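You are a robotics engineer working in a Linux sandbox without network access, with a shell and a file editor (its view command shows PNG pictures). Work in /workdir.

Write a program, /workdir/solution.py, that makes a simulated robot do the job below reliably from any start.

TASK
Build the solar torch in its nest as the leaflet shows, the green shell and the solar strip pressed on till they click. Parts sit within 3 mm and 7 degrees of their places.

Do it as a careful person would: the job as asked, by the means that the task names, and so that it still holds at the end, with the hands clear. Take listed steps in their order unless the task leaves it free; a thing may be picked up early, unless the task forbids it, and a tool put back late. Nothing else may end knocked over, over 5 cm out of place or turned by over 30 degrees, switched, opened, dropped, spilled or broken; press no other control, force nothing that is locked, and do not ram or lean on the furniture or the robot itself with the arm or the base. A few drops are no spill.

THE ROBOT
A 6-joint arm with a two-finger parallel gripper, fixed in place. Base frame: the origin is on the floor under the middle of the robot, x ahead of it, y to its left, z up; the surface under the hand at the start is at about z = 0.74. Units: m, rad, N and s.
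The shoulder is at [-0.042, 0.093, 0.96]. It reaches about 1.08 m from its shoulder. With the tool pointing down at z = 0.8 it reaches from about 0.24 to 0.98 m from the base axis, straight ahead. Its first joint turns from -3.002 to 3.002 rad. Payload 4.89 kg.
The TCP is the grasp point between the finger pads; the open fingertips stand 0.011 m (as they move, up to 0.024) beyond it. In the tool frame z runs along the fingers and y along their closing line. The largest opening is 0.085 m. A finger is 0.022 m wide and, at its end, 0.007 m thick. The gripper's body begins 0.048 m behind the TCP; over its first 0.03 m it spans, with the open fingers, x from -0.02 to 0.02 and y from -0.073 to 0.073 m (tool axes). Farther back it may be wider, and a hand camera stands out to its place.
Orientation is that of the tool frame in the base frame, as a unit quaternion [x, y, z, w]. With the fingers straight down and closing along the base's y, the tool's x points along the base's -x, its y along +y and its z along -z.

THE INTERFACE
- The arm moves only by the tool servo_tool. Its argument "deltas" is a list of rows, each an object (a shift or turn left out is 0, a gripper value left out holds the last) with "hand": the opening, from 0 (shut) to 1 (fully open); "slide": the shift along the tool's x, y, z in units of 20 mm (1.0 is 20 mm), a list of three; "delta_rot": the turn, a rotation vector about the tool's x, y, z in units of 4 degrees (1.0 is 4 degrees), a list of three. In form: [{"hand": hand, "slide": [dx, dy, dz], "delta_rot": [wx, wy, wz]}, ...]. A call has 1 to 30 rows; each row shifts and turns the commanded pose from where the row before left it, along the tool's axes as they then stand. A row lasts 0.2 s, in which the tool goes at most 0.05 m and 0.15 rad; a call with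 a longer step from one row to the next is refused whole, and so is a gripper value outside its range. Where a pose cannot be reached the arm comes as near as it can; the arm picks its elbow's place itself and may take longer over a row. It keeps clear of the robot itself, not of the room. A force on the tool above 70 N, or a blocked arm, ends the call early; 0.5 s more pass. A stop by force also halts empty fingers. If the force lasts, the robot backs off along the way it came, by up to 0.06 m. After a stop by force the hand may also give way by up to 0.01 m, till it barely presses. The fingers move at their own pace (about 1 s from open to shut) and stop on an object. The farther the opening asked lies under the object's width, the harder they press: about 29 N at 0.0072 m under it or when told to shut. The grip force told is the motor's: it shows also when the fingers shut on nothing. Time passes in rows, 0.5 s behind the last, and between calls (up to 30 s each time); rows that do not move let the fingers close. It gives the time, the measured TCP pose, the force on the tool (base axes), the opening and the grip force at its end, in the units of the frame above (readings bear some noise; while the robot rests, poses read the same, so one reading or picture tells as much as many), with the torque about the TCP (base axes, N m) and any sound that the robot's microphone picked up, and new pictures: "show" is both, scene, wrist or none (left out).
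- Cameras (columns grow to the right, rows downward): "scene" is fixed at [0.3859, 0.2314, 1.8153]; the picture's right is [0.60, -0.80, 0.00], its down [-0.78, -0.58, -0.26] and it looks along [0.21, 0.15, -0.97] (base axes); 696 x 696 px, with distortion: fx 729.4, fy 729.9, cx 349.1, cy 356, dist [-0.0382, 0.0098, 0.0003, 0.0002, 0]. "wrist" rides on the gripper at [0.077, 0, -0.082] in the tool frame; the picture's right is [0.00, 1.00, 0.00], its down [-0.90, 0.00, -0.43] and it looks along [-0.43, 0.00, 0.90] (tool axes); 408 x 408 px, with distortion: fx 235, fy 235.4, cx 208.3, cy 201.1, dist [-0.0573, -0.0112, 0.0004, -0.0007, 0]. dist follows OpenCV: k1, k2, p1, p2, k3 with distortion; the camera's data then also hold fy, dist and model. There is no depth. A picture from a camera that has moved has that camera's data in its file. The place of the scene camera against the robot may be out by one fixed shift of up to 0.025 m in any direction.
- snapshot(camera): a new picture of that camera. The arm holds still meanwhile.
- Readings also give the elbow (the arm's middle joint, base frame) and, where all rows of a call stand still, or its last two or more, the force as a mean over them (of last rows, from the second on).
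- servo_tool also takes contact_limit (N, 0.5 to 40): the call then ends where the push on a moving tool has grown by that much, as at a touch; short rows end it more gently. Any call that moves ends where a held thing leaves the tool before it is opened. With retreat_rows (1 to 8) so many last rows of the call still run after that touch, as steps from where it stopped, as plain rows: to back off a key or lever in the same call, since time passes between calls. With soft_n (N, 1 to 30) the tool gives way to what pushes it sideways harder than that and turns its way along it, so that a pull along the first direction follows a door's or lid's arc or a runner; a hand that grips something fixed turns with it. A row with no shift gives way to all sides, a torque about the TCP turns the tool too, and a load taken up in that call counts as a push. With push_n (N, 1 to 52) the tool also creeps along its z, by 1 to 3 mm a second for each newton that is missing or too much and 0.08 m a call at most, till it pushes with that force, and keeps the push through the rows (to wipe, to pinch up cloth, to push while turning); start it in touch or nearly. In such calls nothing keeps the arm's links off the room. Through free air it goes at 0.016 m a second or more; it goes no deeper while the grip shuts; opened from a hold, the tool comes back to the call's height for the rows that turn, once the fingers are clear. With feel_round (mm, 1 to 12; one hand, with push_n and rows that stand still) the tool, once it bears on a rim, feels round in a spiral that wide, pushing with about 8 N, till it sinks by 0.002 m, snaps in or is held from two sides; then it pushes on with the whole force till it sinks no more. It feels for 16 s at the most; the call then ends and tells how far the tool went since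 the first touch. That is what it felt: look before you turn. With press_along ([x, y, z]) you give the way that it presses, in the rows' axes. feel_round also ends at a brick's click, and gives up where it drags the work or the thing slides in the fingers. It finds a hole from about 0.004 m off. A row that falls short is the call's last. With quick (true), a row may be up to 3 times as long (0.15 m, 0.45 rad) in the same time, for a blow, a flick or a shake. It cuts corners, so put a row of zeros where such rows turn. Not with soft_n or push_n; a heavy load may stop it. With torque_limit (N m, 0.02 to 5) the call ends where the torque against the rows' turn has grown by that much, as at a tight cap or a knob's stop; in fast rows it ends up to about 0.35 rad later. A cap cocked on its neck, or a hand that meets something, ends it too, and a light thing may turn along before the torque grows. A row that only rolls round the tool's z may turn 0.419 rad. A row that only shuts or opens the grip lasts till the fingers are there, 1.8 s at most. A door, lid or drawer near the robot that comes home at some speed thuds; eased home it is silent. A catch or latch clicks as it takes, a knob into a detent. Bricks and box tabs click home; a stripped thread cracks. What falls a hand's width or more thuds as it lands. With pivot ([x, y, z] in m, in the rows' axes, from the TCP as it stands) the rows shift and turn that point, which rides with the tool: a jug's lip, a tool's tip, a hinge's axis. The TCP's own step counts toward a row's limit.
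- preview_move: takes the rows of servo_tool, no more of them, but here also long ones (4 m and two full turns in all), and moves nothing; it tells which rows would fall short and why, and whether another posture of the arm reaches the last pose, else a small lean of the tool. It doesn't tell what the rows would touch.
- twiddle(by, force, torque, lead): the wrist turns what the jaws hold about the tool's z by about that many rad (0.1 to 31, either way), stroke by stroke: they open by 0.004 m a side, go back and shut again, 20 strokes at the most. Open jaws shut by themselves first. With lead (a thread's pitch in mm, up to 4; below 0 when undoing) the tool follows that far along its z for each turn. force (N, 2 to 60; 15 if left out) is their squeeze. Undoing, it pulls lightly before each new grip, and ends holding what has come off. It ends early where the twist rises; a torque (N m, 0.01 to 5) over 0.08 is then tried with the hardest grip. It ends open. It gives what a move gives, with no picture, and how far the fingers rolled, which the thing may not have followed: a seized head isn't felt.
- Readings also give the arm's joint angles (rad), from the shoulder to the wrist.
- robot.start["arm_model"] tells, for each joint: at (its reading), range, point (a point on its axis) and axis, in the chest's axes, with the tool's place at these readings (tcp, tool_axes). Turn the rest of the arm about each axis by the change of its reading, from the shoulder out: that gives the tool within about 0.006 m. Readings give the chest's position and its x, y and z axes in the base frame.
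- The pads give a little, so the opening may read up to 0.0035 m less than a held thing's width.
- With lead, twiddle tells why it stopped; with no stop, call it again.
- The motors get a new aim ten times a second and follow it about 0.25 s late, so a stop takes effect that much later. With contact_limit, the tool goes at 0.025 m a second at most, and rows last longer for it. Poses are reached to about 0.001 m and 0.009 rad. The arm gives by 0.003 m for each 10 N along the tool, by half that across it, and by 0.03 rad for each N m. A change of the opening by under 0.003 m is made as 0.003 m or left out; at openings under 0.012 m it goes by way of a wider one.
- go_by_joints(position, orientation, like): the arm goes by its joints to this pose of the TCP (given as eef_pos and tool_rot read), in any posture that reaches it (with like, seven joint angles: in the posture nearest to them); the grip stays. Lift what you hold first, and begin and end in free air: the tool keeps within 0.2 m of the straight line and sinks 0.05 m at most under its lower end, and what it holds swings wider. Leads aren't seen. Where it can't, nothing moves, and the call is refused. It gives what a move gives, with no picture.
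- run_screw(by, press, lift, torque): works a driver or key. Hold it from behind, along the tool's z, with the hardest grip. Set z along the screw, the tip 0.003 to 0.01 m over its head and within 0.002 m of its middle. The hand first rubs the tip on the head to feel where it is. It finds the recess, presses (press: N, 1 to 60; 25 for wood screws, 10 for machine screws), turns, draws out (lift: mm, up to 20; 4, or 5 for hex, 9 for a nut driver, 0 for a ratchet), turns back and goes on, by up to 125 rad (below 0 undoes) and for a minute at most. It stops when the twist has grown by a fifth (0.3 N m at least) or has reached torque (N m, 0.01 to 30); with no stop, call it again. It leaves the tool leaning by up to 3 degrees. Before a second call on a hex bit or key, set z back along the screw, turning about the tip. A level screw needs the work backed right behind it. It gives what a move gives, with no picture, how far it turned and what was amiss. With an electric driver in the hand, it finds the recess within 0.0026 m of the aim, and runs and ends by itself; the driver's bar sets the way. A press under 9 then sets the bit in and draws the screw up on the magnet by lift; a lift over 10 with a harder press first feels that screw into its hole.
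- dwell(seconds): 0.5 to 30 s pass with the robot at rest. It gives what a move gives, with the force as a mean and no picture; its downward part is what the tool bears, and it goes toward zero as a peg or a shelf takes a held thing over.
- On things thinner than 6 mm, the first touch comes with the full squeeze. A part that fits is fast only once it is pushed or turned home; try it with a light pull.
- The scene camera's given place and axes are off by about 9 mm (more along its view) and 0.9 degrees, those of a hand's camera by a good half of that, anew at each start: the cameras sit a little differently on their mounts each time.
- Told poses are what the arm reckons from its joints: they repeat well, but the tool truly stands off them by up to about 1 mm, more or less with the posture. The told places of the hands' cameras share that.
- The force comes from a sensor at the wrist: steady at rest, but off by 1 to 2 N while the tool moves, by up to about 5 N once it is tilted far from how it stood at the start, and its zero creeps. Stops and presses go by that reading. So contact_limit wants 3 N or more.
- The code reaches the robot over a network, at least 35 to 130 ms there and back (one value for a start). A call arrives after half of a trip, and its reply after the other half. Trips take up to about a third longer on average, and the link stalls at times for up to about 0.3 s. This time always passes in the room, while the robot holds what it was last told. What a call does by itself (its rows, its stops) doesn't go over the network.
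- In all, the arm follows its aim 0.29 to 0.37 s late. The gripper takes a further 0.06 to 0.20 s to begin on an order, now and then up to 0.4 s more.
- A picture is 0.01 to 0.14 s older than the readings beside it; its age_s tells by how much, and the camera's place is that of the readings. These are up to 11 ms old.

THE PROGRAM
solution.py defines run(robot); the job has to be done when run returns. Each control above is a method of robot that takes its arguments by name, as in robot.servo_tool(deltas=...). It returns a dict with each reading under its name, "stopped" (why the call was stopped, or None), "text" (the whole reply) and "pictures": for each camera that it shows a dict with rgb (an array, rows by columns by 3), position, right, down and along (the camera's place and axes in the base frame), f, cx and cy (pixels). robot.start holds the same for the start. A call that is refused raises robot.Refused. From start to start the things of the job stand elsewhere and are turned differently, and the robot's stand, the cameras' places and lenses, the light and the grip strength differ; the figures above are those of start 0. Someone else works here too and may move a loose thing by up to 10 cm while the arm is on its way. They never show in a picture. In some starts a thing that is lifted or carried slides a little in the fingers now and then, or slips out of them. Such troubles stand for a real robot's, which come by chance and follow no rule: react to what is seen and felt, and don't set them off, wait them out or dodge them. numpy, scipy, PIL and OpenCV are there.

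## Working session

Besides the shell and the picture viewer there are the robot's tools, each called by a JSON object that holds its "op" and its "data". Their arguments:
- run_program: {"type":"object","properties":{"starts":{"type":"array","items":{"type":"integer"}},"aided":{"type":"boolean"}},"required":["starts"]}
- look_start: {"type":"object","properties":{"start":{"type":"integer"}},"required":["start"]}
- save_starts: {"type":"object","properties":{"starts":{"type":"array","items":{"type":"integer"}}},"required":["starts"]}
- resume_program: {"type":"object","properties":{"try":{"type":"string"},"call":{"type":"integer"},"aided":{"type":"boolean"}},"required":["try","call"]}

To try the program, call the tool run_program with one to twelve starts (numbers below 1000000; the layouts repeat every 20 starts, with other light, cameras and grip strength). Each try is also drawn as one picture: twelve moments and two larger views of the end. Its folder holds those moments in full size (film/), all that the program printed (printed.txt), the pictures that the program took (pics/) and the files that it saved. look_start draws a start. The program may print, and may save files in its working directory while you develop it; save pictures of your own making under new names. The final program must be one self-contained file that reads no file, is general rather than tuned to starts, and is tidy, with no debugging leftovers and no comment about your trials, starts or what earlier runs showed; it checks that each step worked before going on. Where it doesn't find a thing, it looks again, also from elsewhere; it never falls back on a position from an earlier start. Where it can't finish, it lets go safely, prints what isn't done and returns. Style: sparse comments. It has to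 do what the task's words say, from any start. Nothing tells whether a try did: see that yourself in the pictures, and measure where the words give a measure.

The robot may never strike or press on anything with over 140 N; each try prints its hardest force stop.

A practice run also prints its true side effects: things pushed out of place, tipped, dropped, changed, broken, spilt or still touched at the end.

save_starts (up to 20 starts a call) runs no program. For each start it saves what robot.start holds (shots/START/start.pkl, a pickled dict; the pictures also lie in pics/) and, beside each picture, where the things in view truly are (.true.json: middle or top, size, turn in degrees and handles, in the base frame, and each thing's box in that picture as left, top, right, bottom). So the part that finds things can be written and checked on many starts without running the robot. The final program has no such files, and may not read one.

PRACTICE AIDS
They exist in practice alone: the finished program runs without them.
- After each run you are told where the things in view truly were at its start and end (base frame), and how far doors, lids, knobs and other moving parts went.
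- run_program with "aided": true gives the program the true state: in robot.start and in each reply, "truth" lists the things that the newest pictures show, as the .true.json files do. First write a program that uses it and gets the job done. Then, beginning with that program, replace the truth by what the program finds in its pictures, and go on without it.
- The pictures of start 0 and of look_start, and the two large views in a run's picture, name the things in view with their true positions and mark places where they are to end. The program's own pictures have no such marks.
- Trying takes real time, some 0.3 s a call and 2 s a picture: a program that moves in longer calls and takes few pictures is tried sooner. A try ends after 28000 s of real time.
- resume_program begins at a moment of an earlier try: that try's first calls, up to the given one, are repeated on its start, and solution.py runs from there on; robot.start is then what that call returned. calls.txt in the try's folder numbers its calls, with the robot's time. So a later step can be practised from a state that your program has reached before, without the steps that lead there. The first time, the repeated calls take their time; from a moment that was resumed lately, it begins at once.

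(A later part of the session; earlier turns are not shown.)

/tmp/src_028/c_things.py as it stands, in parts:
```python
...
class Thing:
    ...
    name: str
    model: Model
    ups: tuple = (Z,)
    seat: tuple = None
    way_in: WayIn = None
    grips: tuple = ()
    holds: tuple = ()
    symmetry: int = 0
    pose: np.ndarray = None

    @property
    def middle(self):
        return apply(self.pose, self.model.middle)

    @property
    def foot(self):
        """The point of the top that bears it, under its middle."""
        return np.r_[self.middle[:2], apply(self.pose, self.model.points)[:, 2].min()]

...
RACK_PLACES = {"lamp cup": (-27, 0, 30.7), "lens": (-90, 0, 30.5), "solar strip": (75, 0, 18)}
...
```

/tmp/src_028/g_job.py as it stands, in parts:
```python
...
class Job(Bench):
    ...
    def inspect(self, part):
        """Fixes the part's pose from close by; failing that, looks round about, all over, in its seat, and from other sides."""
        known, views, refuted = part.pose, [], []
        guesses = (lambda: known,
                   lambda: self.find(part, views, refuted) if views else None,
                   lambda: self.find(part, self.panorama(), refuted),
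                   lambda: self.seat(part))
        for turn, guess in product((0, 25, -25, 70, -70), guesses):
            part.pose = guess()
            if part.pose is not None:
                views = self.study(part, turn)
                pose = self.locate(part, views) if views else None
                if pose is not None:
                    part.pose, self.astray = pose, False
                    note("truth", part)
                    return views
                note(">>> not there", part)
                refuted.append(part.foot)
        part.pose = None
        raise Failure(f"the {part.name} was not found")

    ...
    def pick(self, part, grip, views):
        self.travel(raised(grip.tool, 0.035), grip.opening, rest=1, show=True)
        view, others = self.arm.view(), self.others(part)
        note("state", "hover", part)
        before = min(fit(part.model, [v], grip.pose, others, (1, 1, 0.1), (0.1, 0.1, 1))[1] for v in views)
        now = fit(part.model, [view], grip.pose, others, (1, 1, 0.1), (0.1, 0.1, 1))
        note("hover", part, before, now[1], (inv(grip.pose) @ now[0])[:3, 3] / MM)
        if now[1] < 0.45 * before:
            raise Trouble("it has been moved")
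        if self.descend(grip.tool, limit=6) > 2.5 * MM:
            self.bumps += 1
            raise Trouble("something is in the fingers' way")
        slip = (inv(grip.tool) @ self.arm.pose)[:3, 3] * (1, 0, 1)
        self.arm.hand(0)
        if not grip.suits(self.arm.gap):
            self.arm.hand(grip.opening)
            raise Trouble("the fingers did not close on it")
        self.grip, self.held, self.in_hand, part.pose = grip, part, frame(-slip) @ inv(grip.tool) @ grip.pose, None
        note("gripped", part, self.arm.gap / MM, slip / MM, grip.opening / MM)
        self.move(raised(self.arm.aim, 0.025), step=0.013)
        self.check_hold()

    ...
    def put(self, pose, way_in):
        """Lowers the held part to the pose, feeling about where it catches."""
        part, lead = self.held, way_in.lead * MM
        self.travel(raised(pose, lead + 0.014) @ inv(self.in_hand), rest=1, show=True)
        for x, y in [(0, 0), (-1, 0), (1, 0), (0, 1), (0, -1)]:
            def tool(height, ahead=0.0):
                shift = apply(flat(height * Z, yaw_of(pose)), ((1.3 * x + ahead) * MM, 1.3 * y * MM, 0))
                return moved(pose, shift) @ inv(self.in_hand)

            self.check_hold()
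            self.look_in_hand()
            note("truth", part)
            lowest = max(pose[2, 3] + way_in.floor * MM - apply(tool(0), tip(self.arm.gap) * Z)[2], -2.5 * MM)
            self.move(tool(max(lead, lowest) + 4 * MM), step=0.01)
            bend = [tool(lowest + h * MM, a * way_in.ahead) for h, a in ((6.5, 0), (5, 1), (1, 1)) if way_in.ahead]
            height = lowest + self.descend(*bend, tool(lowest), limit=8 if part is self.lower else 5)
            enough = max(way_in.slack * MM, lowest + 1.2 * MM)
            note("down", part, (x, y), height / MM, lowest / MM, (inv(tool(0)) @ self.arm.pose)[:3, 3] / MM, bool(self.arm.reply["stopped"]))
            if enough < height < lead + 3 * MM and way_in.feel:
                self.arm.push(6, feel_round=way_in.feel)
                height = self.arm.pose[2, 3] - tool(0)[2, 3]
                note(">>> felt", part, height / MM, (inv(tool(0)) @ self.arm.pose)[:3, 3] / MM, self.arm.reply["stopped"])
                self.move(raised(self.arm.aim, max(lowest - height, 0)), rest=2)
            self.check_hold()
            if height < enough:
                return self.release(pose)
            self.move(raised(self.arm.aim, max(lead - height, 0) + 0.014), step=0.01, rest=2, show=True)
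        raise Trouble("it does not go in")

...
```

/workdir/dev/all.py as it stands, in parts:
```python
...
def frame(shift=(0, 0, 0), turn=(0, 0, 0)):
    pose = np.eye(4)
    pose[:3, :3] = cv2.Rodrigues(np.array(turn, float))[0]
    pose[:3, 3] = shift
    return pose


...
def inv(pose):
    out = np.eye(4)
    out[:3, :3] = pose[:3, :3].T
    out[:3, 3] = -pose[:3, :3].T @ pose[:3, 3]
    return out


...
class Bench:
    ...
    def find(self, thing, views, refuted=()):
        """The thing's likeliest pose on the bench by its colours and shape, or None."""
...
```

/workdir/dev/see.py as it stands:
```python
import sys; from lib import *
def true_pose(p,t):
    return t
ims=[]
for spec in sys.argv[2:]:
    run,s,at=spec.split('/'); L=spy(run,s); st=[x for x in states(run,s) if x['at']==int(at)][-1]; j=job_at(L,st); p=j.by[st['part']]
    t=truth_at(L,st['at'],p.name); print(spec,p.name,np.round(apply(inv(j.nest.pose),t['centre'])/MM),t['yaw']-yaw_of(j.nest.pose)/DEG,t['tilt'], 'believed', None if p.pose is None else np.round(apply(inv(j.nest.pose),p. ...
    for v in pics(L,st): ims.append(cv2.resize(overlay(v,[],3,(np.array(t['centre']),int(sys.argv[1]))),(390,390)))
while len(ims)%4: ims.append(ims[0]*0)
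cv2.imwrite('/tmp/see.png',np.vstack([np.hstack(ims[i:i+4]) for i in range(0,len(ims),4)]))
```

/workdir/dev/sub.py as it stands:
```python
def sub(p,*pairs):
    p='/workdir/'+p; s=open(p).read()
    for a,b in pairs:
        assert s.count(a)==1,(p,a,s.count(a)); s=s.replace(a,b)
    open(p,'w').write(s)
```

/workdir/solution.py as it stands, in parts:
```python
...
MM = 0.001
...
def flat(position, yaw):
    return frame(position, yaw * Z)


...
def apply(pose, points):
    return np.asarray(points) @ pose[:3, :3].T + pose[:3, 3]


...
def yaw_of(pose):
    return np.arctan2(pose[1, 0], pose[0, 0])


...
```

View /tmp/see.png

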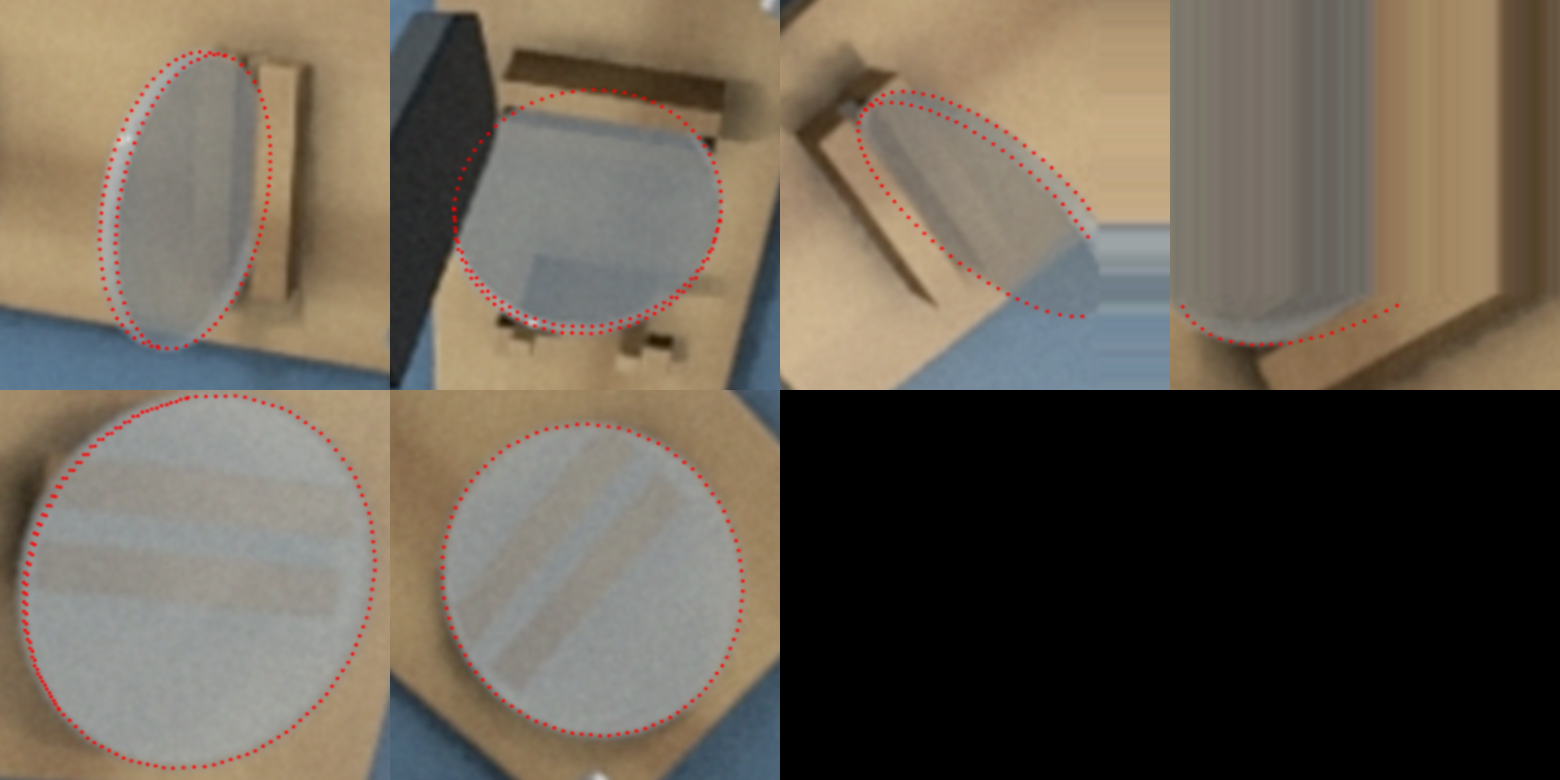

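```bash
cd /workdir/dev; export OMP_NUM_THREADS=1 OPENBLAS_NUM_THREADS=1; python3 see.py 100 028/76/128 028/77/138 028/87/130; for s in 76 77 87; do echo == $s; grep -n -E "lens|>>>" ../runs/028_start$s/notes.txt | cut -c1-190 | head -24; done
```

```text
028/76/128 lens [183. -41.  30.] 170.00785055125328 98 believed [114. -14.   1.]
028/77/138 lens [182. -38.  30.] -132.77283172763262 95 believed [79. -2.  1.]
028/87/130 lens [175. -40.  19.] 179.0025731898208 180 believed [112. -12.   1.]
== 76
44:51 t196 >>> battery: INJECT battery left the tool
97:116 t367 locate lens [[0.714 0.642] [0.734 0.64]]
98:116 t367 truth lens err [0.276 0.83 -0.15] yaw 0 tilt 1/90
99:116 t367 off seat lens [100.85 -39.13 -6.04] [0. -0.36 0.26]
100:118 t374 hover lens 0.693 0.85 [0.345 0.032 -0.00]
101:120 t378 gripped lens 2.30 [-0.08 -0.00 -0.25] 16.30
102:123 t382 >>> lens: INJECT lens left the tool
103:128 t394 locate lens []
104:128 t394 >>> not there lens
105:128 t394 find lens [[0.246 0.041]] err [137.77 -85.34 -29.28] yaw 41 tilt 90/98
107:131 t439 locate lens [[0.293 0.053] [0.289 0.052] [0.279 0.055] [0.357 0.064] [0.394 0.057] [0.394 0.057] [0.393 0.056]]
108:131 t439 >>> not there lens
109:138 t492 find lens [[0.358 0.065] [0.513 0.003] [0.324 0.007] [0.604 0.014] [0.41 0.007] [0.601 0.003]] err [197.14 -3.32 -29.30] yaw -173 tilt 90/98
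110:140 t507 locate lens [[0.3 0.044] [0.257 0.046] [0.228 0.045] [0.236 0.045]]
111:140 t507 >>> not there lens
113:143 t549 locate lens [[0.23 0.091] [0.245 0.101] [0.319 0.099] [0.423 0.145] [0.421 0.142] [0.421 0.142] [0.424 0.141] [0.427 0.125] [0.429 0.116] [0.241 0.123]]
114:143 t549 >>> not there lens
115:145 t591 locate lens []
116:145 t591 >>> not there lens
117:145 t591 find lens [[0.242 0.024]] err [148.12 -62.95 -29.25] yaw 32 tilt 90/98
119:149 t641 locate lens [[0.334 0.078] [0.251 0.092] [0.254 0.09] [0.33 0.059] [0.269 0.063] [0.332 0.057] [0.542 0.046]]
120:149 t641 >>> not there lens
121:156 t696 find lens [[0.358 0.057] [0.091 -0.54] [0.642 0.003] [0.485 0.004]] err [-311.59 180.95 -29.25] yaw 179 tilt 90/98
122:158 t711 locate lens [[0.291 0.004] [0.393 0.00]]
== 77
17:20 t106 >>> lower shell: INJECT lower shell left the tool
62:76 t253 >>> circuit board: INJECT circuit board left the tool
102:126 t386 locate lens [[0.83 0.584] [0.83 0.583]]
103:126 t386 truth lens err [-0.52 0.029 -0.34] yaw -0 tilt 0/90
104:126 t386 off seat lens [101.42 -37.36 -6.87] [0. -0.00 0.257]
105:128 t390 hover lens 0.799 0.87 [-0.23 -0. -0.]
106:130 t394 gripped lens 2.30 [-0.39 -0.00 -0.24] 16.30
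107:133 t399 >>> lens: INJECT lens left the tool
109:138 t412 locate lens [[0.379 0.101] [0.259 0.112] [0.218 0.114] [0.392 0.202] [0.391 0.202] [0.382 0.247] [0.391 0.19] [0.469 0.146] [0.427 0.086] [0.425 0.086]]
110:138 t412 >>> not there lens
111:138 t412 find lens [[0.21 0.019] [0.218 0.04]] err [82.18 -138.16 -28.96] yaw 12 tilt 90/95
113:140 t451 locate lens [[0.405 0.005] [0.337 0.01] [0.361 0.02] [0.307 0.062] [0.266 0.061]]
114:140 t451 >>> not there lens
115:147 t506 find lens [[0.297 0.068] [0.538 0.005] [0.403 0.006] [0.514 0.005] [0.397 -0.01]] err [-19.03 -313.38 -28.94] yaw -51 tilt 90/95
116:149 t520 locate lens [[0.408 0.00]]
117:149 t520 >>> not there lens
119:151 t554 locate lens [[0.41 0.097] [0.29 0.105] [0.282 0.099] [0.41 0.188] [0.389 0.244] [0.666 0.218] [0.665 0.214] [0.664 0.211] [0.662 0.213]]
120:151 t554 truth lens err [-67.26 26.61 -2.90] yaw 132 tilt 5/95
121:151 t554 off seat lens [36.23 -9.56 -10.90] [-0. 4.73 -0.14]
122:153 t589 hover lens 0.511 0.417 [-0.22 -0.00 -0.01]
123:156 t594 >>> lens: the fingers did not close on it
124:160 t604 locate lens [[0.25 0.043] [0.386 0.043]]
125:160 t604 >>> not there lens
126:160 t604 find lens [[0.188 0.044] [0.084 -0.00]] err [-152.63 -48.71 -28.95] yaw 115 tilt 90/95
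== 87
44:52 t202 >>> battery: INJECT battery left the tool
98:118 t410 locate lens [[0.777 0.565] [0.771 0.564]]
99:118 t410 truth lens err [-0.71 -0.33 -0.61] yaw -0 tilt 0/90
100:118 t410 off seat lens [101.84 -40.95 -9.95] [0. 0.152 -0.30]
101:120 t415 hover lens 0.751 0.783 [0.15 -0.07 -0.]
102:122 t419 gripped lens 2.40 [-0.22 0.00 -0.01] 16.30
103:125 t424 >>> lens: INJECT lens left the tool
105:130 t436 locate lens [[0.382 0.118] [0.351 0.127] [0.323 0.123] [0.211 0.622] [0.402 0.122] [0.203 0.608]]
106:130 t436 >>> not there lens
107:130 t436 find lens [[0.206 0.051]] err [123.93 -90.44 -17.71] yaw 36 tilt 90/180
109:132 t471 locate lens [[0.413 0.006] [0.443 0.008] [0.248 0.017] [0.282 0.058] [0.192 0.069] [0.279 0.057] [0.268 0.055]]
110:132 t471 >>> not there lens
111:139 t527 find lens [[0.296 0.088] [0.413 0.006] [0.49 0.006] [0.754 0.012] [0.594 0.013] [0.508 0.005]] err [-215.53 155.04 -17.66] yaw -146 tilt 90/180
113:142 t546 locate lens [[0.00 0.00] [0.00 0.00] [0.00 0.00] [0.502 0.154] [0.486 0.199] [0.483 0.16]]
114:142 t546 >>> not there lens
116:146 t598 locate lens [[0.242 0.103] [0.252 0.09] [0.283 0.098] [0.393 0.156] [0.372 0.151] [0.355 0.16] [0.35 0.154]]
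117:146 t598 >>> not there lens
119:150 t649 locate lens [[0.337 0.152] [0.302 0.152] [0.289 0.163] [0.472 0.13] [0.438 0.138] [0.467 0.13] [0.384 0.151]]
120:150 t649 >>> not there lens
121:150 t649 find lens []
122:157 t704 find lens [[0.345 0.083] [0.602 0.008] [0.75 -0.02] [0.792 0.014] [0.647 0.002] [0.504 0.007] [0.475 0.003] [0.42 0.005] [0.662 0.004]] err [-72.57 43.11 -17.69] yaw -156 tilt 9
124:161 t730 locate lens [[0.254 0.091] [0.372 0.097] [0.342 0.077] [0.266 0.137] [0.223 0.156] [0.223 0.137]]
125:161 t730 >>> not there lens
127:165 t777 locate lens [[0.269 0.093] [0.293 0.085] [0.367 0.086] [0.412 0.067] [0.455 0.123] [0.452 0.12] [0.435 0.118]]
```

```bash
cd /workdir/dev; export OMP_NUM_THREADS=1 OPENBLAS_NUM_THREADS=1; python3 t_rank.py 028/76/128 028/87/130 | cut -c1-330
```

```text
028/76/128 lens guess off [-30.  68. -29.] truth score ['5063 0.53']
  h 0 top 1566 at [-13. 106. -20.] []
  h 1 top 1822 at [-76.  92. -12.] []
  h 2 top 1869 at [-76.  82.  -4.] []
  h 3 top 2230 at [-76.  84.   4.] []
  h 4 top 2124 at [-76.  84.  12.] []
  h 5 top 2012 at [-11.  21.  20.] []
  h 6 top 1588 at [-19.  29.  28.] []
  h 7 top 1820 at [-38.  31.  36.] []
  kept ['113/73', '30/76', '29/89', '60/9', '44/74', '91/38', '75/9', '105/49', '114/89', '49/9', '42/26', '102/49', '98/22', '48/16', '70/25', '42/39', '67/26', '77/22', '30/39', '94/38', '31/59', '62/16', '109/87', '54/33', '29/16', '46/46', '30/9', '31/26', '37/89', '44/9', '112/67', '115/89', '120/81', '75/26', '67/46', '109
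  fit 30/9 -> 29/7 q 0.21 polish 0.29 True False near [2, 31, 100, 100, 29, 100, 100, 93, 76, 41, 100, 100]
  fit 29/16 -> 27/20 q 0.19 polish 0.27 True False near [2, 31, 100, 100, 29, 100, 100, 93, 76, 41, 100, 100]
028/87/130 lens guess off [-63.  28. -18.] truth score ['6899 0.66']
  h 0 top 2111 at [-16.  -2.  -9.] []
  h 1 top 2171 at [-16.  -2.  -1.] []
  h 2 top 1963 at [-16.  -2.   7.] []
  h 3 top 1923 at [-50.  41.  15.] []
  h 4 top 2154 at [-101.   43.   23.] []
  h 5 top 1991 at [-97.  39.  31.] []
  h 6 top 1708 at [-79.  14.  39.] []
  h 7 top 2032 at [-65.  16.  47.] []
  kept ['15/32', '108/79', '81/87', '81/74', '109/5', '16/31', '111/24', '66/59', '88/80', '108/66', '78/45', '96/78', '106/34', '89/87', '107/64', '76/73', '89/80', '90/59', '80/60', '98/79', '91/88', '86/78', '98/74', '94/59', '94/75', '89/75', '20/17', '93/51', '17/44', '99/17', '92/47', '92/38', '91/22', '78/59', '67/73', '8
  fit 15/31 -> 14/32 q 0.10 polish 0.21 True True near [0, 33, 100, 100, 29, 100, 100, 94, 74, 40, 100, 100]
  fit 20/17 -> 22/21 q 0.15 polish 0.23 True True near [0, 33, 100, 100, 29, 100, 100, 94, 74, 40, 100, 100]
```

```bash
cd /workdir/dev; export OMP_NUM_THREADS=1 OPENBLAS_NUM_THREADS=1; cat slips.py; for r in 017 018 025 028; do python3 slips.py $r; done 2>&1 | cut -c1-200 | grep -v INJECT | head -40; grep -n -E "lens" ../runs/028_start85/notes.txt | cut -c1-170 | head -60
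```

```text
import sys,re; from lib import *
for d in sorted(sum((glob.glob(f'/workdir/runs/{r}_start*') for r in sys.argv[1:]),[])):
    L=pickle.load(open(d+'/log.pkl','rb')); s=int(d.split('start')[-1]); N=true_nest(s); notes=open(d+'/notes.txt').read().splitlines()
    for i,(n,k,r) in enumerate(L):
        if r.get('stopped') and 'left the tool' in r['stopped']:
            g=[x for x in notes if ' gripped ' in x and int(x.split()[0])<i][-1]; gi=int(g.split()[0]); name=re.search(r'gripped ([a-z ]+) ',g).group(1)
            t=[t for j in range(i,min(i+12,len(L))) for t in L[j][2].get('truth') or [] if t['name']==NAMES[name]]
            print(d[-12:],name,'call',i,'+%d'%(i-gi),r['stopped'][:18],'of',len(k['deltas']),'dt %.1f'%(r['time']-L[gi][2]['time']),'from',np.round(apply(inv(N),L[gi][2]['eef_pos'])/MM),'at',np.round(apply(inv(N),r['eef_pos'])/MM),'->',(np.round(apply(inv(N),t[-1]['centre'])/MM),t[-1]['tilt']) if t else None)
/017_start24 lens call 138 +2 stopped in row 4:  of 10 dt 2.4 from [180. -40.  70.] at [165. -35. 145.] -> (array([182., -40.,  52.]), 89)
/017_start32 lens call 132 +1 stopped in row 2:  of 2 dt 1.2 from [181. -40.  69.] at [181. -40.  94.] -> (array([ 79.,   1., 105.]), 90)
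/018_start47 circuit board call 65 +2 stopped in row 9:  of 30 dt 3.4 from [173. 131.  28.] at [142. 106.  93.] -> (array([ 8., -1., 63.]), 3)
/018_start51 circuit board call 79 +2 stopped in row 30: of 30 dt 7.6 from [ 352. -139.   29.] at [ 99. -36.  94.] -> (array([   0., -139.,   33.]), 116)
/018_start51 circuit board call 116 +2 stopped in row 6:  of 21 dt 2.8 from [   0. -138.   29.] at [   2. -113.   93.] -> (array([ 7.,  1., 63.]), 3)
/025_start65 green shell call 152 +2 stopped in row 7:  of 12 dt 2.9 from [-204.   71.   25.] at [-99.  32.  99.] -> (array([-129.,  136.,    9.]), 176)
/025_start75 lamp cup call 111 +6 stopped in row 3:  of 3 dt 8.7 from [256. -40.  52.] at [ 73.  -2. 113.] -> (array([66., -1., 39.]), 76)
/028_start80 lamp cup call 122 +4 stopped in row 3:  of 3 dt 5.2 from [257. -39.  52.] at [257. -40.  97.] -> (array([60.,  2., 42.]), 90)
/028_start83 battery call 50 +2 stopped in row 5:  of 23 dt 2.9 from [197. 101.  33.] at [179.  93.  99.] -> (array([194., 101.,  11.]), 0)
/028_start83 battery call 61 +2 stopped in row 1:  of 23 dt 2.1 from [199. 102.  34.] at [198. 102.  73.] -> (array([-32.,   0.,  64.]), 1)
/028_start85 battery call 51 +2 stopped in row 12: of 17 dt 4.2 from [227.  76.  33.] at [76. 31. 98.] -> (array([190.,  46.,  11.]), 180)
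/028_start85 battery call 65 +2 stopped in row 26: of 28 dt 7.0 from [186.  35.  22.] at [ -12. -133.   81.] -> (array([  -2., -140.,   36.]), 1)
/028_start85 battery call 89 +2 stopped in row 1:  of 10 dt 1.9 from [  -2. -139.   34.] at [  -2. -140.   64.] -> (array([-34.,   1.,  61.]), 2)
/028_start85 lens call 159 +1 stopped in row 2:  of 2 dt 1.3 from [180. -40.  70.] at [180. -40.  95.] -> (array([136.,   2.,   6.]), 14)
123:154 t529 locate lens [[0.791 0.636] [0.799 0.644]]
124:154 t529 truth lens err [-0.96 -0.32 -0.96] yaw -0 tilt 1/90
125:154 t529 off seat lens [102.05 -36.98 -7.16] [-0. 0.162 0.82]
126:156 t536 hover lens 0.774 0.769 [0.036 0.021 0.001]
127:158 t540 gripped lens 2.50 [-0.32 -0.00 -0.66] 16.30
128:159 t542 >>> lens: stopped in row 2: the held thing left the tool; the commanded pose is now the measured one
129:164 t553 locate lens [[0.82 0.65] [0.82 0.651] [0.82 0.651] [0.82 0.645]]
130:164 t553 truth lens err [-0.04 -0.12 -1.39] yaw -92 tilt 1/90
131:164 t553 off seat lens [102.32 -35.83 -7.61] [0. -0.18 0.614]
132:166 t589 hover lens 0.774 0.793 [0.074 0.026 0.]
133:168 t593 gripped lens 2.50 [-0.30 -0.00 -0.18] 16.30
134:171 t601 >>> lens: INJECT lens left the tool
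136:177 t618 locate lens [[0.388 0.103] [0.371 0.104] [0.247 0.11] [0.4 0.199] [0.522 0.735] [0.89 0.775] [0.89 0.772] [0.89 0.772] [0.89 0.772]]
137:177 t618 truth lens err [-0.22 0.025 0.127] yaw 133 tilt 98/14
138:177 t618 off seat lens [57.88 2.99 -31.95] [0.00 78.33 -13.98]
139:177 t618 detour lens [-0.31 0.399 -0.86] 0.045 [-0.00 0. -1.00]
140:179 t653 hover lens 0.86 0.785 [-0.23 -0.33 0.87]
141:181 t658 gripped lens 44.80 [0.356 -0.00 -0.54] 59.00
142:183 t663 in hand lens 0.579 0.579
144:183 t663 truth lens err [-0.01 -0.20 -1.32] yaw 88 tilt 180/91
145:185 t666 down lens [0 0] 7.82 -2.50 [5.56 0.068 -5.51] True
146:186 t668 in hand lens 0.584 0.584
148:186 t668 truth lens err [-0.54 -0.26 -1.57] yaw 88 tilt 180/90
149:188 t671 down lens [-1 0] 8.57 -2.50 [6.27 -0.49 -5.84] True
150:189 t672 in hand lens 0.592 0.592
152:189 t672 truth lens err [-0.14 0.424 -1.62] yaw 88 tilt 180/90
153:191 t675 down lens [1 0] 8.71 -2.50 [6.43 -0. -5.88] True
154:192 t677 in hand lens 0.521 0.521
156:192 t677 truth lens err [-0.36 0.127 -0.64] yaw 89 tilt 179/90
157:194 t680 down lens [0 1] 8.51 -2.50 [6.19 0.17 -5.84] True
158:195 t681 in hand lens 0.595 0.595
160:195 t681 truth lens err [-0.55 -0.43 -1.82] yaw 87 tilt 180/91
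161:197 t684 down lens [0 -1] 8.58 -2.50 [6.33 -0.02 -5.79] True
162:198 t686 >>> lens: it does not go in
163:207 t706 locate lens [[0.81 0.86]]
164:207 t706 truth lens err [-0.53 -0.78 -0.49] yaw 113 tilt 90/0
165:207 t706 off seat lens [-53.48 -139.65 -33.67] [-0. -89.83 2.26]
166:207 t706 detour lens [0.352 0.613 -0.70] 0.045 [-0.00 0. 1.00]
167:209 t730 hover lens 0.82 0.387 [-0.01 -0.29 1.18]
168:211 t734 gripped lens 44.80 [-0.12 0.00 -0.16] 59.00
169:213 t742 in hand lens 0.626 0.626
171:213 t742 truth lens err [1.24 0.029 0.239] yaw -90 tilt 0/90
172:215 t745 down lens [0 0] 10.71 -2.50 [7.50 -0.35 -7.66] True
173:216 t746 in hand lens 0.654 0.732
175:216 t746 truth lens err [1.02 -0.02 0.729] yaw -90 tilt 2/91
176:218 t749 down lens [-1 0] 10.59 -2.50 [7.88 0.496 -7.10] True
177:219 t750 in hand lens 0.776 0.776
179:219 t750 truth lens err [0.547 0.193 0.449] yaw -90 tilt 0/90
180:221 t753 down lens [1 0] 9.23 -2.50 [6.43 0.144 -6.63] True
181:222 t755 in hand lens 0.81 0.81
183:222 t755 truth lens err [0.685 -0.11 0.351] yaw -90 tilt 0/90
184:224 t758 down lens [0 1] 2.04 -2.50 [1.35 -0.09 -1.54] True
185:229 t770 locate lens [[0.783 0.63] [0.784 0.63]]
186:229 t770 truth lens err [-0.41 0.242 -0.13] yaw -90 tilt 0/90
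187:229 t770 off seat lens [101.98 -36.70 -7.10] [-0. 0.316 0.414]
188:231 t774 hover lens 0.748 0.704 [-0.17 -0.00 -0.00]
189:233 t778 gripped lens 2.50 [0.312 -0.00 -0.53] 16.30
190:235 t782 in hand lens 0.649 0.649
192:235 t782 truth lens err [-0.36 -0.16 -2.05] yaw -90 tilt 2/90
193:237 t785 down lens [0 0] 7.55 7.94 [-0.21 0.04 -7.55] False
```

```bash
cd /workdir/dev; grep -h " down " ../runs/01[78]_start*/notes.txt ../runs/028_start*/notes.txt ../runs/025_start*/notes.txt | sed -E 's/^[0-9]+ t[0-9]+ down //; s/\].*/]/' | sort | uniq -c | sort -k2,3 -k1nr; python3 - <<'E'
import sys; sys.path.insert(0,'/workdir/dev')
from sub import sub
sub('src/c_things.py',("    pose: np.ndarray = None\n","    pose: np.ndarray = None\n    taken_from: np.ndarray = None\n"))
sub('src/g_job.py',
('''        """Fixes the part's pose from close by; failing that, looks round about, all over, in its seat, and from other sides."""
        known, views, refuted = part.pose, [], []
        guesses = (lambda: known,
                   lambda: self.find(part, views, refuted) if views else None,
''','''        """Fixes the part's pose from close by; failing that, looks elsewhere and from other sides."""
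        known, views, refuted = part.pose, [], []
        guesses = (lambda: known,
                   lambda: self.find(part, views, refuted) if views and part.name not in RACK_PLACES else None,
                   lambda: part.taken_from,
'''),
("        self.grip, self.held, self.in_hand, part.pose = grip, part, frame(-slip) @ inv(grip.tool) @ grip.pose, None\n",
"        self.grip, self.held, self.in_hand = grip, part, frame(-slip) @ inv(grip.tool) @ grip.pose\n        part.pose, part.taken_from = None, grip.pose\n"))
E
```

```text
     52 battery [0 0]
     54 circuit board [0 0]
      1 circuit board [-1 0]
      1 circuit board [0 -1]
      1 circuit board [0 1]
      1 circuit board [1 0]
      1 circuit board [1 1]
     38 green shell [0 0]
     49 lamp cup [0 0]
      1 lamp cup [-1 0]
      3 lens [-1 0]
     45 lens [0 0]
      2 lens [0 1]
      1 lens [0 -1]
      3 lens [1 0]
     46 lower shell [0 0]
      1 lower shell [-1 0]
     59 pin block [0 0]
      2 pin block [-1 0]
      2 pin block [1 0]
      1 pin block [0 -1]
      1 pin block [0 1]
     38 solar strip [0 0]
      4 switch [-1 0]
      1 switch [-1 -1]
      1 switch [-1 1]
     51 switch [0 0]
      1 switch [0 -1]
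      1 switch [0 1]
      4 switch [1 0]
      1 switch [1 -1]
      1 switch [1 1]
```

```bash
cd /workdir/dev; python3 - <<'E'
import sys; sys.path.insert(0,'/workdir/dev')
from sub import sub
sub('src/g_job.py',
('''        known, views, refuted = part.pose, [], []
        guesses = (lambda: known,
                   lambda: self.find(part, views, refuted) if views and part.name not in RACK_PLACES else None,
                   lambda: part.taken_from,
''','''        known, seen, refuted = part.pose, [], []
        guesses = (lambda: known,
                   lambda: part.taken_from,
                   lambda: self.find(part, seen[-4:], refuted) if seen else None,
'''),
('''                refuted.append(part.foot)
''','''                refuted.append(part.foot)
                seen += views
'''),
('''        for x, y in [(0, 0), (-1, 0), (1, 0), (0, 1), (0, -1)]:
            def tool(height, ahead=0.0):
                shift = apply(flat(height * Z, yaw_of(pose)), ((1.3 * x + ahead) * MM, 1.3 * y * MM, 0))
''','''        spots = [(0, 0), (-1.3, 0), (1.3, 0), (0, 1.3), (0, -1.3)]
        if part is self.lens:
            spots = [(x, 0) for x in (0, -0.6, 0.6, -1.2, 1.2, -0.3, 0.3, -0.9, 0.9)]
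        for x, y in spots:
            def tool(height, ahead=0.0):
                shift = apply(flat(height * Z, yaw_of(pose)), ((x + ahead) * MM, y * MM, 0))
'''))
E
./build_inject.sh '["lamp cup","lens","solar strip","lens"]' 2; sed -i 's/POOL, COUNT = .*/POOL, COUNT = ["lamp cup","lens","solar strip"], 2/' ../solution.py; tail -1 ../solution.py; cat sumup.py | head -30
```

```text
POOL, COUNT = ["lamp cup","lens","solar strip"], 2
import sys,re; from lib import *
SEAT={'charging pin block':(-69.5,0,-2.6),'torch battery':(-32.85,0,-2),'circuit board':(6.7,0,3.9),'switch block':(31.8,0,-2.4),'lamp cup':(60.2,0,-.4),'round lens':(78.85,0,-1.2),'upper shell':(0,0,14),'solar strip':(-11.4,0,17.7)}
for d in sorted(sum((glob.glob(f'/workdir/runs/{r}_start*') for r in sys.argv[1:]),[]),key=lambda d:(d[14:17],int(d.split('start')[-1]))):
    N=open(d+'/notes.txt').read().splitlines(); ev=[]
    for x in N:
        w=x.split(' ',2)
        if '>>>' in x: ev.append(w[0]+':'+w[2][4:60])
        elif w[2].startswith(('detour','drag')): ev.append(w[0]+':'+re.match(r'[a-z ]+',w[2]).group(0).strip())
        elif w[2].startswith('down') and not '[0 0]' in w[2]: ev.append(w[0]+':retry')
        elif w[2].startswith('push') and not w[2].startswith('push 23'): ev.append(w[0]+':'+w[2][:7])
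    g=[re.match(r'gripped ([a-z ]+)',x.split(' ',2)[2]).group(1).split()[-1] for x in N if ' gripped ' in x]
    print(d[14:],N[-1].split()[1],'grips',len(g),[k for k in dict.fromkeys(g) if g.count(k)>1+(k=='shell')],' | '.join(ev)[:600])
```

{"op": "run_program", "data": {"starts": [88,89,90,91,92,93,94,95,96,97,98,99], "aided": true}}

```text
start 88: the program ran to its end; ended at 575 s after 177 calls; force stops 0; side effects: none; picture: runs/029_start88/film.png
truly, at the start (base frame, m): lower shell middle [0.453, 0.362, 0.75], turned -69.0 degrees; charging pin block middle [0.649, 0.409, 0.751], turned -91.0 degrees; torch battery middle [0.996, 0.231, 0.751], turned 6.0 degrees; circuit board middle [0.943, -0.056, 0.747], turned 124.0 degrees; switch block middle [0.727, 0.168, 0.75], turned 10.0 degrees; lamp cup middle [0.779, 0.067, 0.771], turned -135.0 degrees; round lens middle [0.734, 0.112, 0.771], turned -45.0 degrees; upper shell middle [0.52, 0.478, 0.754], turned -36.0 degrees; solar strip middle [0.847, -0.001, 0.76], turned -45.0 degrees
truly, at the end (base frame, m): lower shell middle [0.636, 0.268, 0.767], turned -45.0 degrees; upper shell middle [0.636, 0.267, 0.794], turned -45.0 degrees; solar strip middle [0.628, 0.275, 0.798], turned -45.0 degrees; leaflet middle [0.846, 0.46, 0.873], turned -47.0 degrees
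lens: INJECT lens left the tool
solar strip: INJECT solar strip left the tool
The torch is built.

start 89: the program ran to its end; ended at 657 s after 191 calls; force stops 0; side effects: none; picture: runs/029_start89/film.png
truly, at the start (base frame, m): lower shell middle [0.449, 0.372, 0.75], turned -56.0 degrees; charging pin block middle [0.81, 0.24, 0.751], turned 105.0 degrees; torch battery middle [0.614, -0.074, 0.751], turned -107.0 degrees; circuit board middle [0.55, 0.152, 0.747], turned -55.0 degrees; switch block middle [0.689, 0.424, 0.75], turned 170.0 degrees; lamp cup middle [0.743, 0.103, 0.771], turned -135.0 degrees; round lens middle [0.699, 0.147, 0.771], turned -45.0 degrees; upper shell middle [0.397, 0.646, 0.754], turned -72.0 degrees; solar strip middle [0.808, 0.03, 0.76], turned -45.0 degrees
truly, at the end (base frame, m): lower shell middle [0.6, 0.302, 0.767], turned -45.0 degrees; upper shell middle [0.6, 0.302, 0.794], turned -45.0 degrees; solar strip middle [0.591, 0.31, 0.798], turned -45.0 degrees; leaflet middle [0.787, 0.525, 0.873], turned -43.0 degrees
lens: INJECT lens left the tool
solar strip: INJECT solar strip left the tool
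The torch is built.

start 90: the program ran to its end; ended at 735 s after 207 calls; force stops 0; side effects: none; picture: runs/029_start90/film.png
truly, at the start (base frame, m): lower shell middle [0.515, 0.247, 0.75], turned -33.0 degrees; charging pin block middle [0.917, 0.084, 0.751], turned -47.0 degrees; torch battery middle [0.823, 0.122, 0.751], turned 160.0 degrees; circuit board middle [0.77, 0.24, 0.747], turned -28.0 degrees; switch block middle [0.631, 0.12, 0.75], turned 63.0 degrees; lamp cup middle [0.814, 0.032, 0.771], turned -135.0 degrees; round lens middle [0.769, 0.076, 0.771], turned -45.0 degrees; upper shell middle [0.649, 0.38, 0.754], turned 127.0 degrees; solar strip middle [0.879, -0.034, 0.76], turned -42.0 degrees; leaflet middle [0.845, 0.469, 0.873], turned -47.0 degrees
truly, at the end (base frame, m): lower shell middle [0.672, 0.232, 0.767], turned -45.0 degrees; upper shell middle [0.671, 0.231, 0.794], turned -45.0 degrees; solar strip middle [0.662, 0.239, 0.798], turned -45.0 degrees; leaflet middle [0.845, 0.469, 0.873], turned -47.0 degrees
lamp cup: INJECT lamp cup left the tool
lens: it left the fingers
solar strip: INJECT solar strip left the tool
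The torch is built.

start 91: the program ran to its end; ended at 673 s after 216 calls; force stops 0; side effects: none; picture: runs/029_start91/film.png
truly, at the start (base frame, m): lower shell middle [0.45, 0.548, 0.75], turned -51.0 degrees; charging pin block middle [0.99, 0.118, 0.751], turned 139.0 degrees; torch battery middle [0.6, 0.255, 0.751], turned -6.0 degrees; circuit board middle [0.785, -0.009, 0.747], turned 77.0 degrees; switch block middle [0.434, 0.456, 0.75], turned 119.0 degrees; lamp cup middle [0.779, 0.138, 0.771], turned -135.0 degrees; round lens middle [0.734, 0.183, 0.771], turned -45.0 degrees; upper shell middle [0.513, 0.705, 0.754], turned -32.0 degrees; solar strip middle [0.85, 0.065, 0.76], turned -41.0 degrees
truly, at the end (base frame, m): lower shell middle [0.635, 0.338, 0.767], turned -45.0 degrees; upper shell middle [0.636, 0.339, 0.794], turned -45.0 degrees; solar strip middle [0.628, 0.347, 0.798], turned -45.0 degrees; leaflet middle [0.749, 0.465, 0.873], turned -44.0 degrees
lamp cup: INJECT lamp cup left the tool
solar strip: INJECT solar strip left the tool
The torch is built.

start 92: the program ran to its end; ended at 869 s after 216 calls; force stops 0; side effects: none; picture: runs/029_start92/film.png
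truly, at the start (base frame, m): lower shell middle [0.35, 0.441, 0.75], turned -16.0 degrees; charging pin block middle [0.726, -0.058, 0.751], turned -40.0 degrees; torch battery middle [0.56, 0.167, 0.751], turned -38.0 degrees; circuit board middle [0.898, -0.025, 0.747], turned -80.0 degrees; switch block middle [0.65, 0.385, 0.75], turned 18.0 degrees; lamp cup middle [0.743, 0.103, 0.771], turned -135.0 degrees; round lens middle [0.699, 0.147, 0.771], turned -45.0 degrees; upper shell middle [0.446, 0.606, 0.754], turned -119.0 degrees; solar strip middle [0.812, 0.034, 0.76], turned -45.0 degrees
truly, at the end (base frame, m): lower shell middle [0.599, 0.302, 0.767], turned -45.0 degrees; round lens middle [0.655, 0.247, 0.779], turned -2.0 degrees; upper shell middle [0.6, 0.302, 0.794], turned -45.0 degrees; solar strip middle [0.592, 0.31, 0.798], turned -45.0 degrees; leaflet middle [0.823, 0.476, 0.873], turned -46.0 degrees
switch: there is no way to take it
lamp cup: INJECT lamp cup left the tool
lens: INJECT lens left the tool
The torch is built.

start 93: the program ran to its end; ended at 1564 s after 314 calls; force stops 0; side effects: none; picture: runs/029_start93/film.png
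truly, at the start (base frame, m): lower shell middle [0.013, 0.549, 0.75], turned -2.0 degrees; charging pin block middle [0.126, 0.669, 0.751], turned 14.0 degrees; torch battery middle [0.463, 0.403, 0.751], turned 67.0 degrees; circuit board middle [0.14, 0.38, 0.747], turned -105.0 degrees; switch block middle [0.167, 0.659, 0.75], turned 103.0 degrees; lamp cup middle [0.453, 0.498, 0.771], turned -90.0 degrees; round lens middle [0.39, 0.498, 0.771], turned 0.0 degrees; upper shell middle [-0.111, 0.687, 0.754], turned -122.0 degrees; solar strip middle [0.55, 0.498, 0.76], turned 0.0 degrees
truly, at the end (base frame, m): upper shell middle [0.21, 0.537, 0.794], turned -1.0 degrees; solar strip middle [0.459, 0.502, 0.764], turned 0.0 degrees; leaflet middle [0.228, 0.819, 0.873], turned 1.0 degrees
circuit board: stopped in row 11: the held thing left the tool; the commanded pose is now the measured one
lamp cup: INJECT lamp cup left the tool
lens: INJECT lens left the tool
lens: stopped in row 2: the held thing left the tool; the commanded pose is now the measured one
solar strip: stopped in row 8: the held thing left the tool; the commanded pose is now the measured one
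Stopped: the solar strip was not found.
Not fitted: solar strip

start 94: the program ran to its end; ended at 717 s after 219 calls; force stops 0; side effects: none; picture: runs/029_start94/film.png
truly, at the start (base frame, m): lower shell middle [0.085, 0.465, 0.75], turned 12.0 degrees; charging pin block middle [0.477, 0.651, 0.751], turned 140.0 degrees; torch battery middle [0.582, 0.819, 0.751], turned -113.0 degrees; circuit board middle [0.675, 0.618, 0.747], turned -14.0 degrees; switch block middle [0.254, 0.663, 0.75], turned 177.0 degrees; lamp cup middle [0.503, 0.548, 0.771], turned -90.0 degrees; round lens middle [0.44, 0.548, 0.771], turned 0.0 degrees; upper shell middle [-0.044, 0.603, 0.754], turned -27.0 degrees; solar strip middle [0.6, 0.548, 0.76], turned 0.0 degrees
truly, at the end (base frame, m): upper shell middle [0.261, 0.589, 0.794], turned -1.0 degrees; solar strip middle [0.249, 0.589, 0.798], turned -1.0 degrees; leaflet middle [0.271, 0.854, 0.873], turned 4.0 degrees
lens: INJECT lens left the tool
solar strip: INJECT solar strip left the tool
solar strip: stopped in row 5: the held thing left the tool; the commanded pose is now the measured one
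The torch is built.

start 95: the program ran to its end; ended at 593 s after 187 calls; force stops 0; side effects: none; picture: runs/029_start95/film.png
truly, at the start (base frame, m): lower shell middle [0.503, -0.023, 0.75], turned -104.0 degrees; charging pin block middle [0.718, -0.652, 0.751], turned -144.0 degrees; torch battery middle [0.615, -0.701, 0.751], turned -6.0 degrees; circuit board middle [0.451, -0.457, 0.747], turned 14.0 degrees; switch block middle [0.711, -0.223, 0.75], turned -4.0 degrees; lamp cup middle [0.548, -0.553, 0.771], turned 180.0 degrees; round lens middle [0.548, -0.49, 0.771], turned -90.0 degrees; upper shell middle [0.617, 0.026, 0.754], turned -78.0 degrees; solar strip middle [0.548, -0.647, 0.76], turned -95.0 degrees
truly, at the end (base frame, m): lower shell middle [0.589, -0.311, 0.767], turned -90.0 degrees; upper shell middle [0.587, -0.311, 0.794], turned -90.0 degrees; solar strip middle [0.587, -0.299, 0.798], turned -90.0 degrees; leaflet middle [0.872, -0.239, 0.873], turned -88.0 degrees
lens: INJECT lens left the tool
solar strip: INJECT solar strip left the tool
The torch is built.

start 96: the program ran to its end; ended at 898 s after 253 calls; force stops 0; side effects: none; picture: runs/029_start96/film.png
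truly, at the start (base frame, m): lower shell middle [0.421, 0.292, 0.75], turned -48.0 degrees; charging pin block middle [0.777, -0.118, 0.751], turned -155.0 degrees; torch battery middle [0.61, 0.118, 0.751], turned -116.0 degrees; circuit board middle [0.715, 0.003, 0.747], turned 18.0 degrees; switch block middle [0.542, 0.338, 0.75], turned 147.0 degrees; lamp cup middle [0.814, 0.032, 0.771], turned -135.0 degrees; round lens middle [0.769, 0.077, 0.771], turned -45.0 degrees; upper shell middle [0.44, 0.489, 0.754], turned 144.0 degrees; solar strip middle [0.88, -0.041, 0.76], turned -43.0 degrees
truly, at the end (base frame, m): lower shell middle [0.67, 0.231, 0.767], turned -45.0 degrees; upper shell middle [0.671, 0.232, 0.794], turned -44.0 degrees; solar strip middle [0.663, 0.24, 0.798], turned 135.0 degrees; leaflet middle [0.897, 0.321, 0.873], turned -28.0 degrees
lens: INJECT lens left the tool
solar strip: INJECT solar strip left the tool
solar strip: the fingers did not close on it
The torch is built.

start 97: the program ran to its end; ended at 942 s after 268 calls; force stops 0; side effects: none; picture: runs/029_start97/film.png
truly, at the start (base frame, m): lower shell middle [0.412, 0.371, 0.75], turned -51.0 degrees; charging pin block middle [0.723, 0.318, 0.751], turned 110.0 degrees; torch battery middle [0.465, 0.229, 0.751], turned -21.0 degrees; circuit board middle [0.868, 0.188, 0.747], turned 175.0 degrees; switch block middle [0.571, 0.445, 0.75], turned -72.0 degrees; lamp cup middle [0.743, 0.103, 0.771], turned -135.0 degrees; round lens middle [0.699, 0.147, 0.771], turned -45.0 degrees; upper shell middle [0.482, 0.506, 0.754], turned 63.0 degrees; solar strip middle [0.812, 0.034, 0.76], turned -45.0 degrees
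truly, at the end (base frame, m): lower shell middle [0.6, 0.304, 0.767], turned -45.0 degrees; upper shell middle [0.6, 0.303, 0.794], turned -44.0 degrees; solar strip middle [0.591, 0.311, 0.798], turned -45.0 degrees; leaflet middle [0.812, 0.49, 0.873], turned -46.0 degrees
lens: INJECT lens left the tool
lens: stopped in row 5: the held thing left the tool; the commanded pose is now the measured one
green shell: stopped in row 12: the held thing left the tool; the commanded pose is now the measured one
solar strip: INJECT solar strip left the tool
The torch is built.

start 98: the program ran to its end; ended at 608 s after 188 calls; force stops 0; side effects: none; picture: runs/029_start98/film.png
truly, at the start (base frame, m): lower shell middle [0.13, 0.457, 0.75], turned -4.0 degrees; charging pin block middle [0.529, 0.387, 0.751], turned 129.0 degrees; torch battery middle [0.275, 0.452, 0.751], turned 36.0 degrees; circuit board middle [0.547, 0.613, 0.747], turned 141.0 degrees; switch block middle [0.132, 0.563, 0.75], turned -30.0 degrees; lamp cup middle [0.553, 0.548, 0.771], turned -90.0 degrees; round lens middle [0.49, 0.548, 0.771], turned 0.0 degrees; upper shell middle [-0.006, 0.63, 0.754], turned -76.0 degrees; solar strip middle [0.65, 0.548, 0.76], turned 0.0 degrees
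truly, at the end (base frame, m): upper shell middle [0.311, 0.59, 0.794], turned 0.0 degrees; solar strip middle [0.299, 0.59, 0.798], turned -1.0 degrees; leaflet middle [0.413, 0.765, 0.873], turned -1.0 degrees
battery: it has been moved
lens: INJECT lens left the tool
solar strip: INJECT solar strip left the tool
The torch is built.

start 99: the program ran to its end; ended at 716 s after 222 calls; force stops 0; side effects: none; picture: runs/029_start99/film.png
truly, at the start (base frame, m): lower shell middle [0.668, 0.078, 0.75], turned -112.0 degrees; charging pin block middle [0.737, -0.194, 0.751], turned -119.0 degrees; torch battery middle [0.729, -0.361, 0.751], turned 2.0 degrees; circuit board middle [0.51, -0.274, 0.747], turned -100.0 degrees; switch block middle [0.518, -0.065, 0.75], turned -90.0 degrees; lamp cup middle [0.548, -0.453, 0.771], turned 180.0 degrees; round lens middle [0.548, -0.39, 0.771], turned -90.0 degrees; upper shell middle [0.419, -0.218, 0.754], turned 108.0 degrees; solar strip middle [0.547, -0.556, 0.76], turned -89.0 degrees
truly, at the end (base frame, m): lower shell middle [0.589, -0.211, 0.767], turned -90.0 degrees; round lens middle [0.589, -0.289, 0.779], turned 1.0 degrees; upper shell middle [0.589, -0.211, 0.794], turned -90.0 degrees; solar strip middle [0.589, -0.199, 0.798], turned -90.0 degrees; leaflet middle [0.877, -0.21, 0.873], turned -90.0 degrees
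lamp cup: INJECT lamp cup left the tool
lens: INJECT lens left the tool
The torch is built.
```

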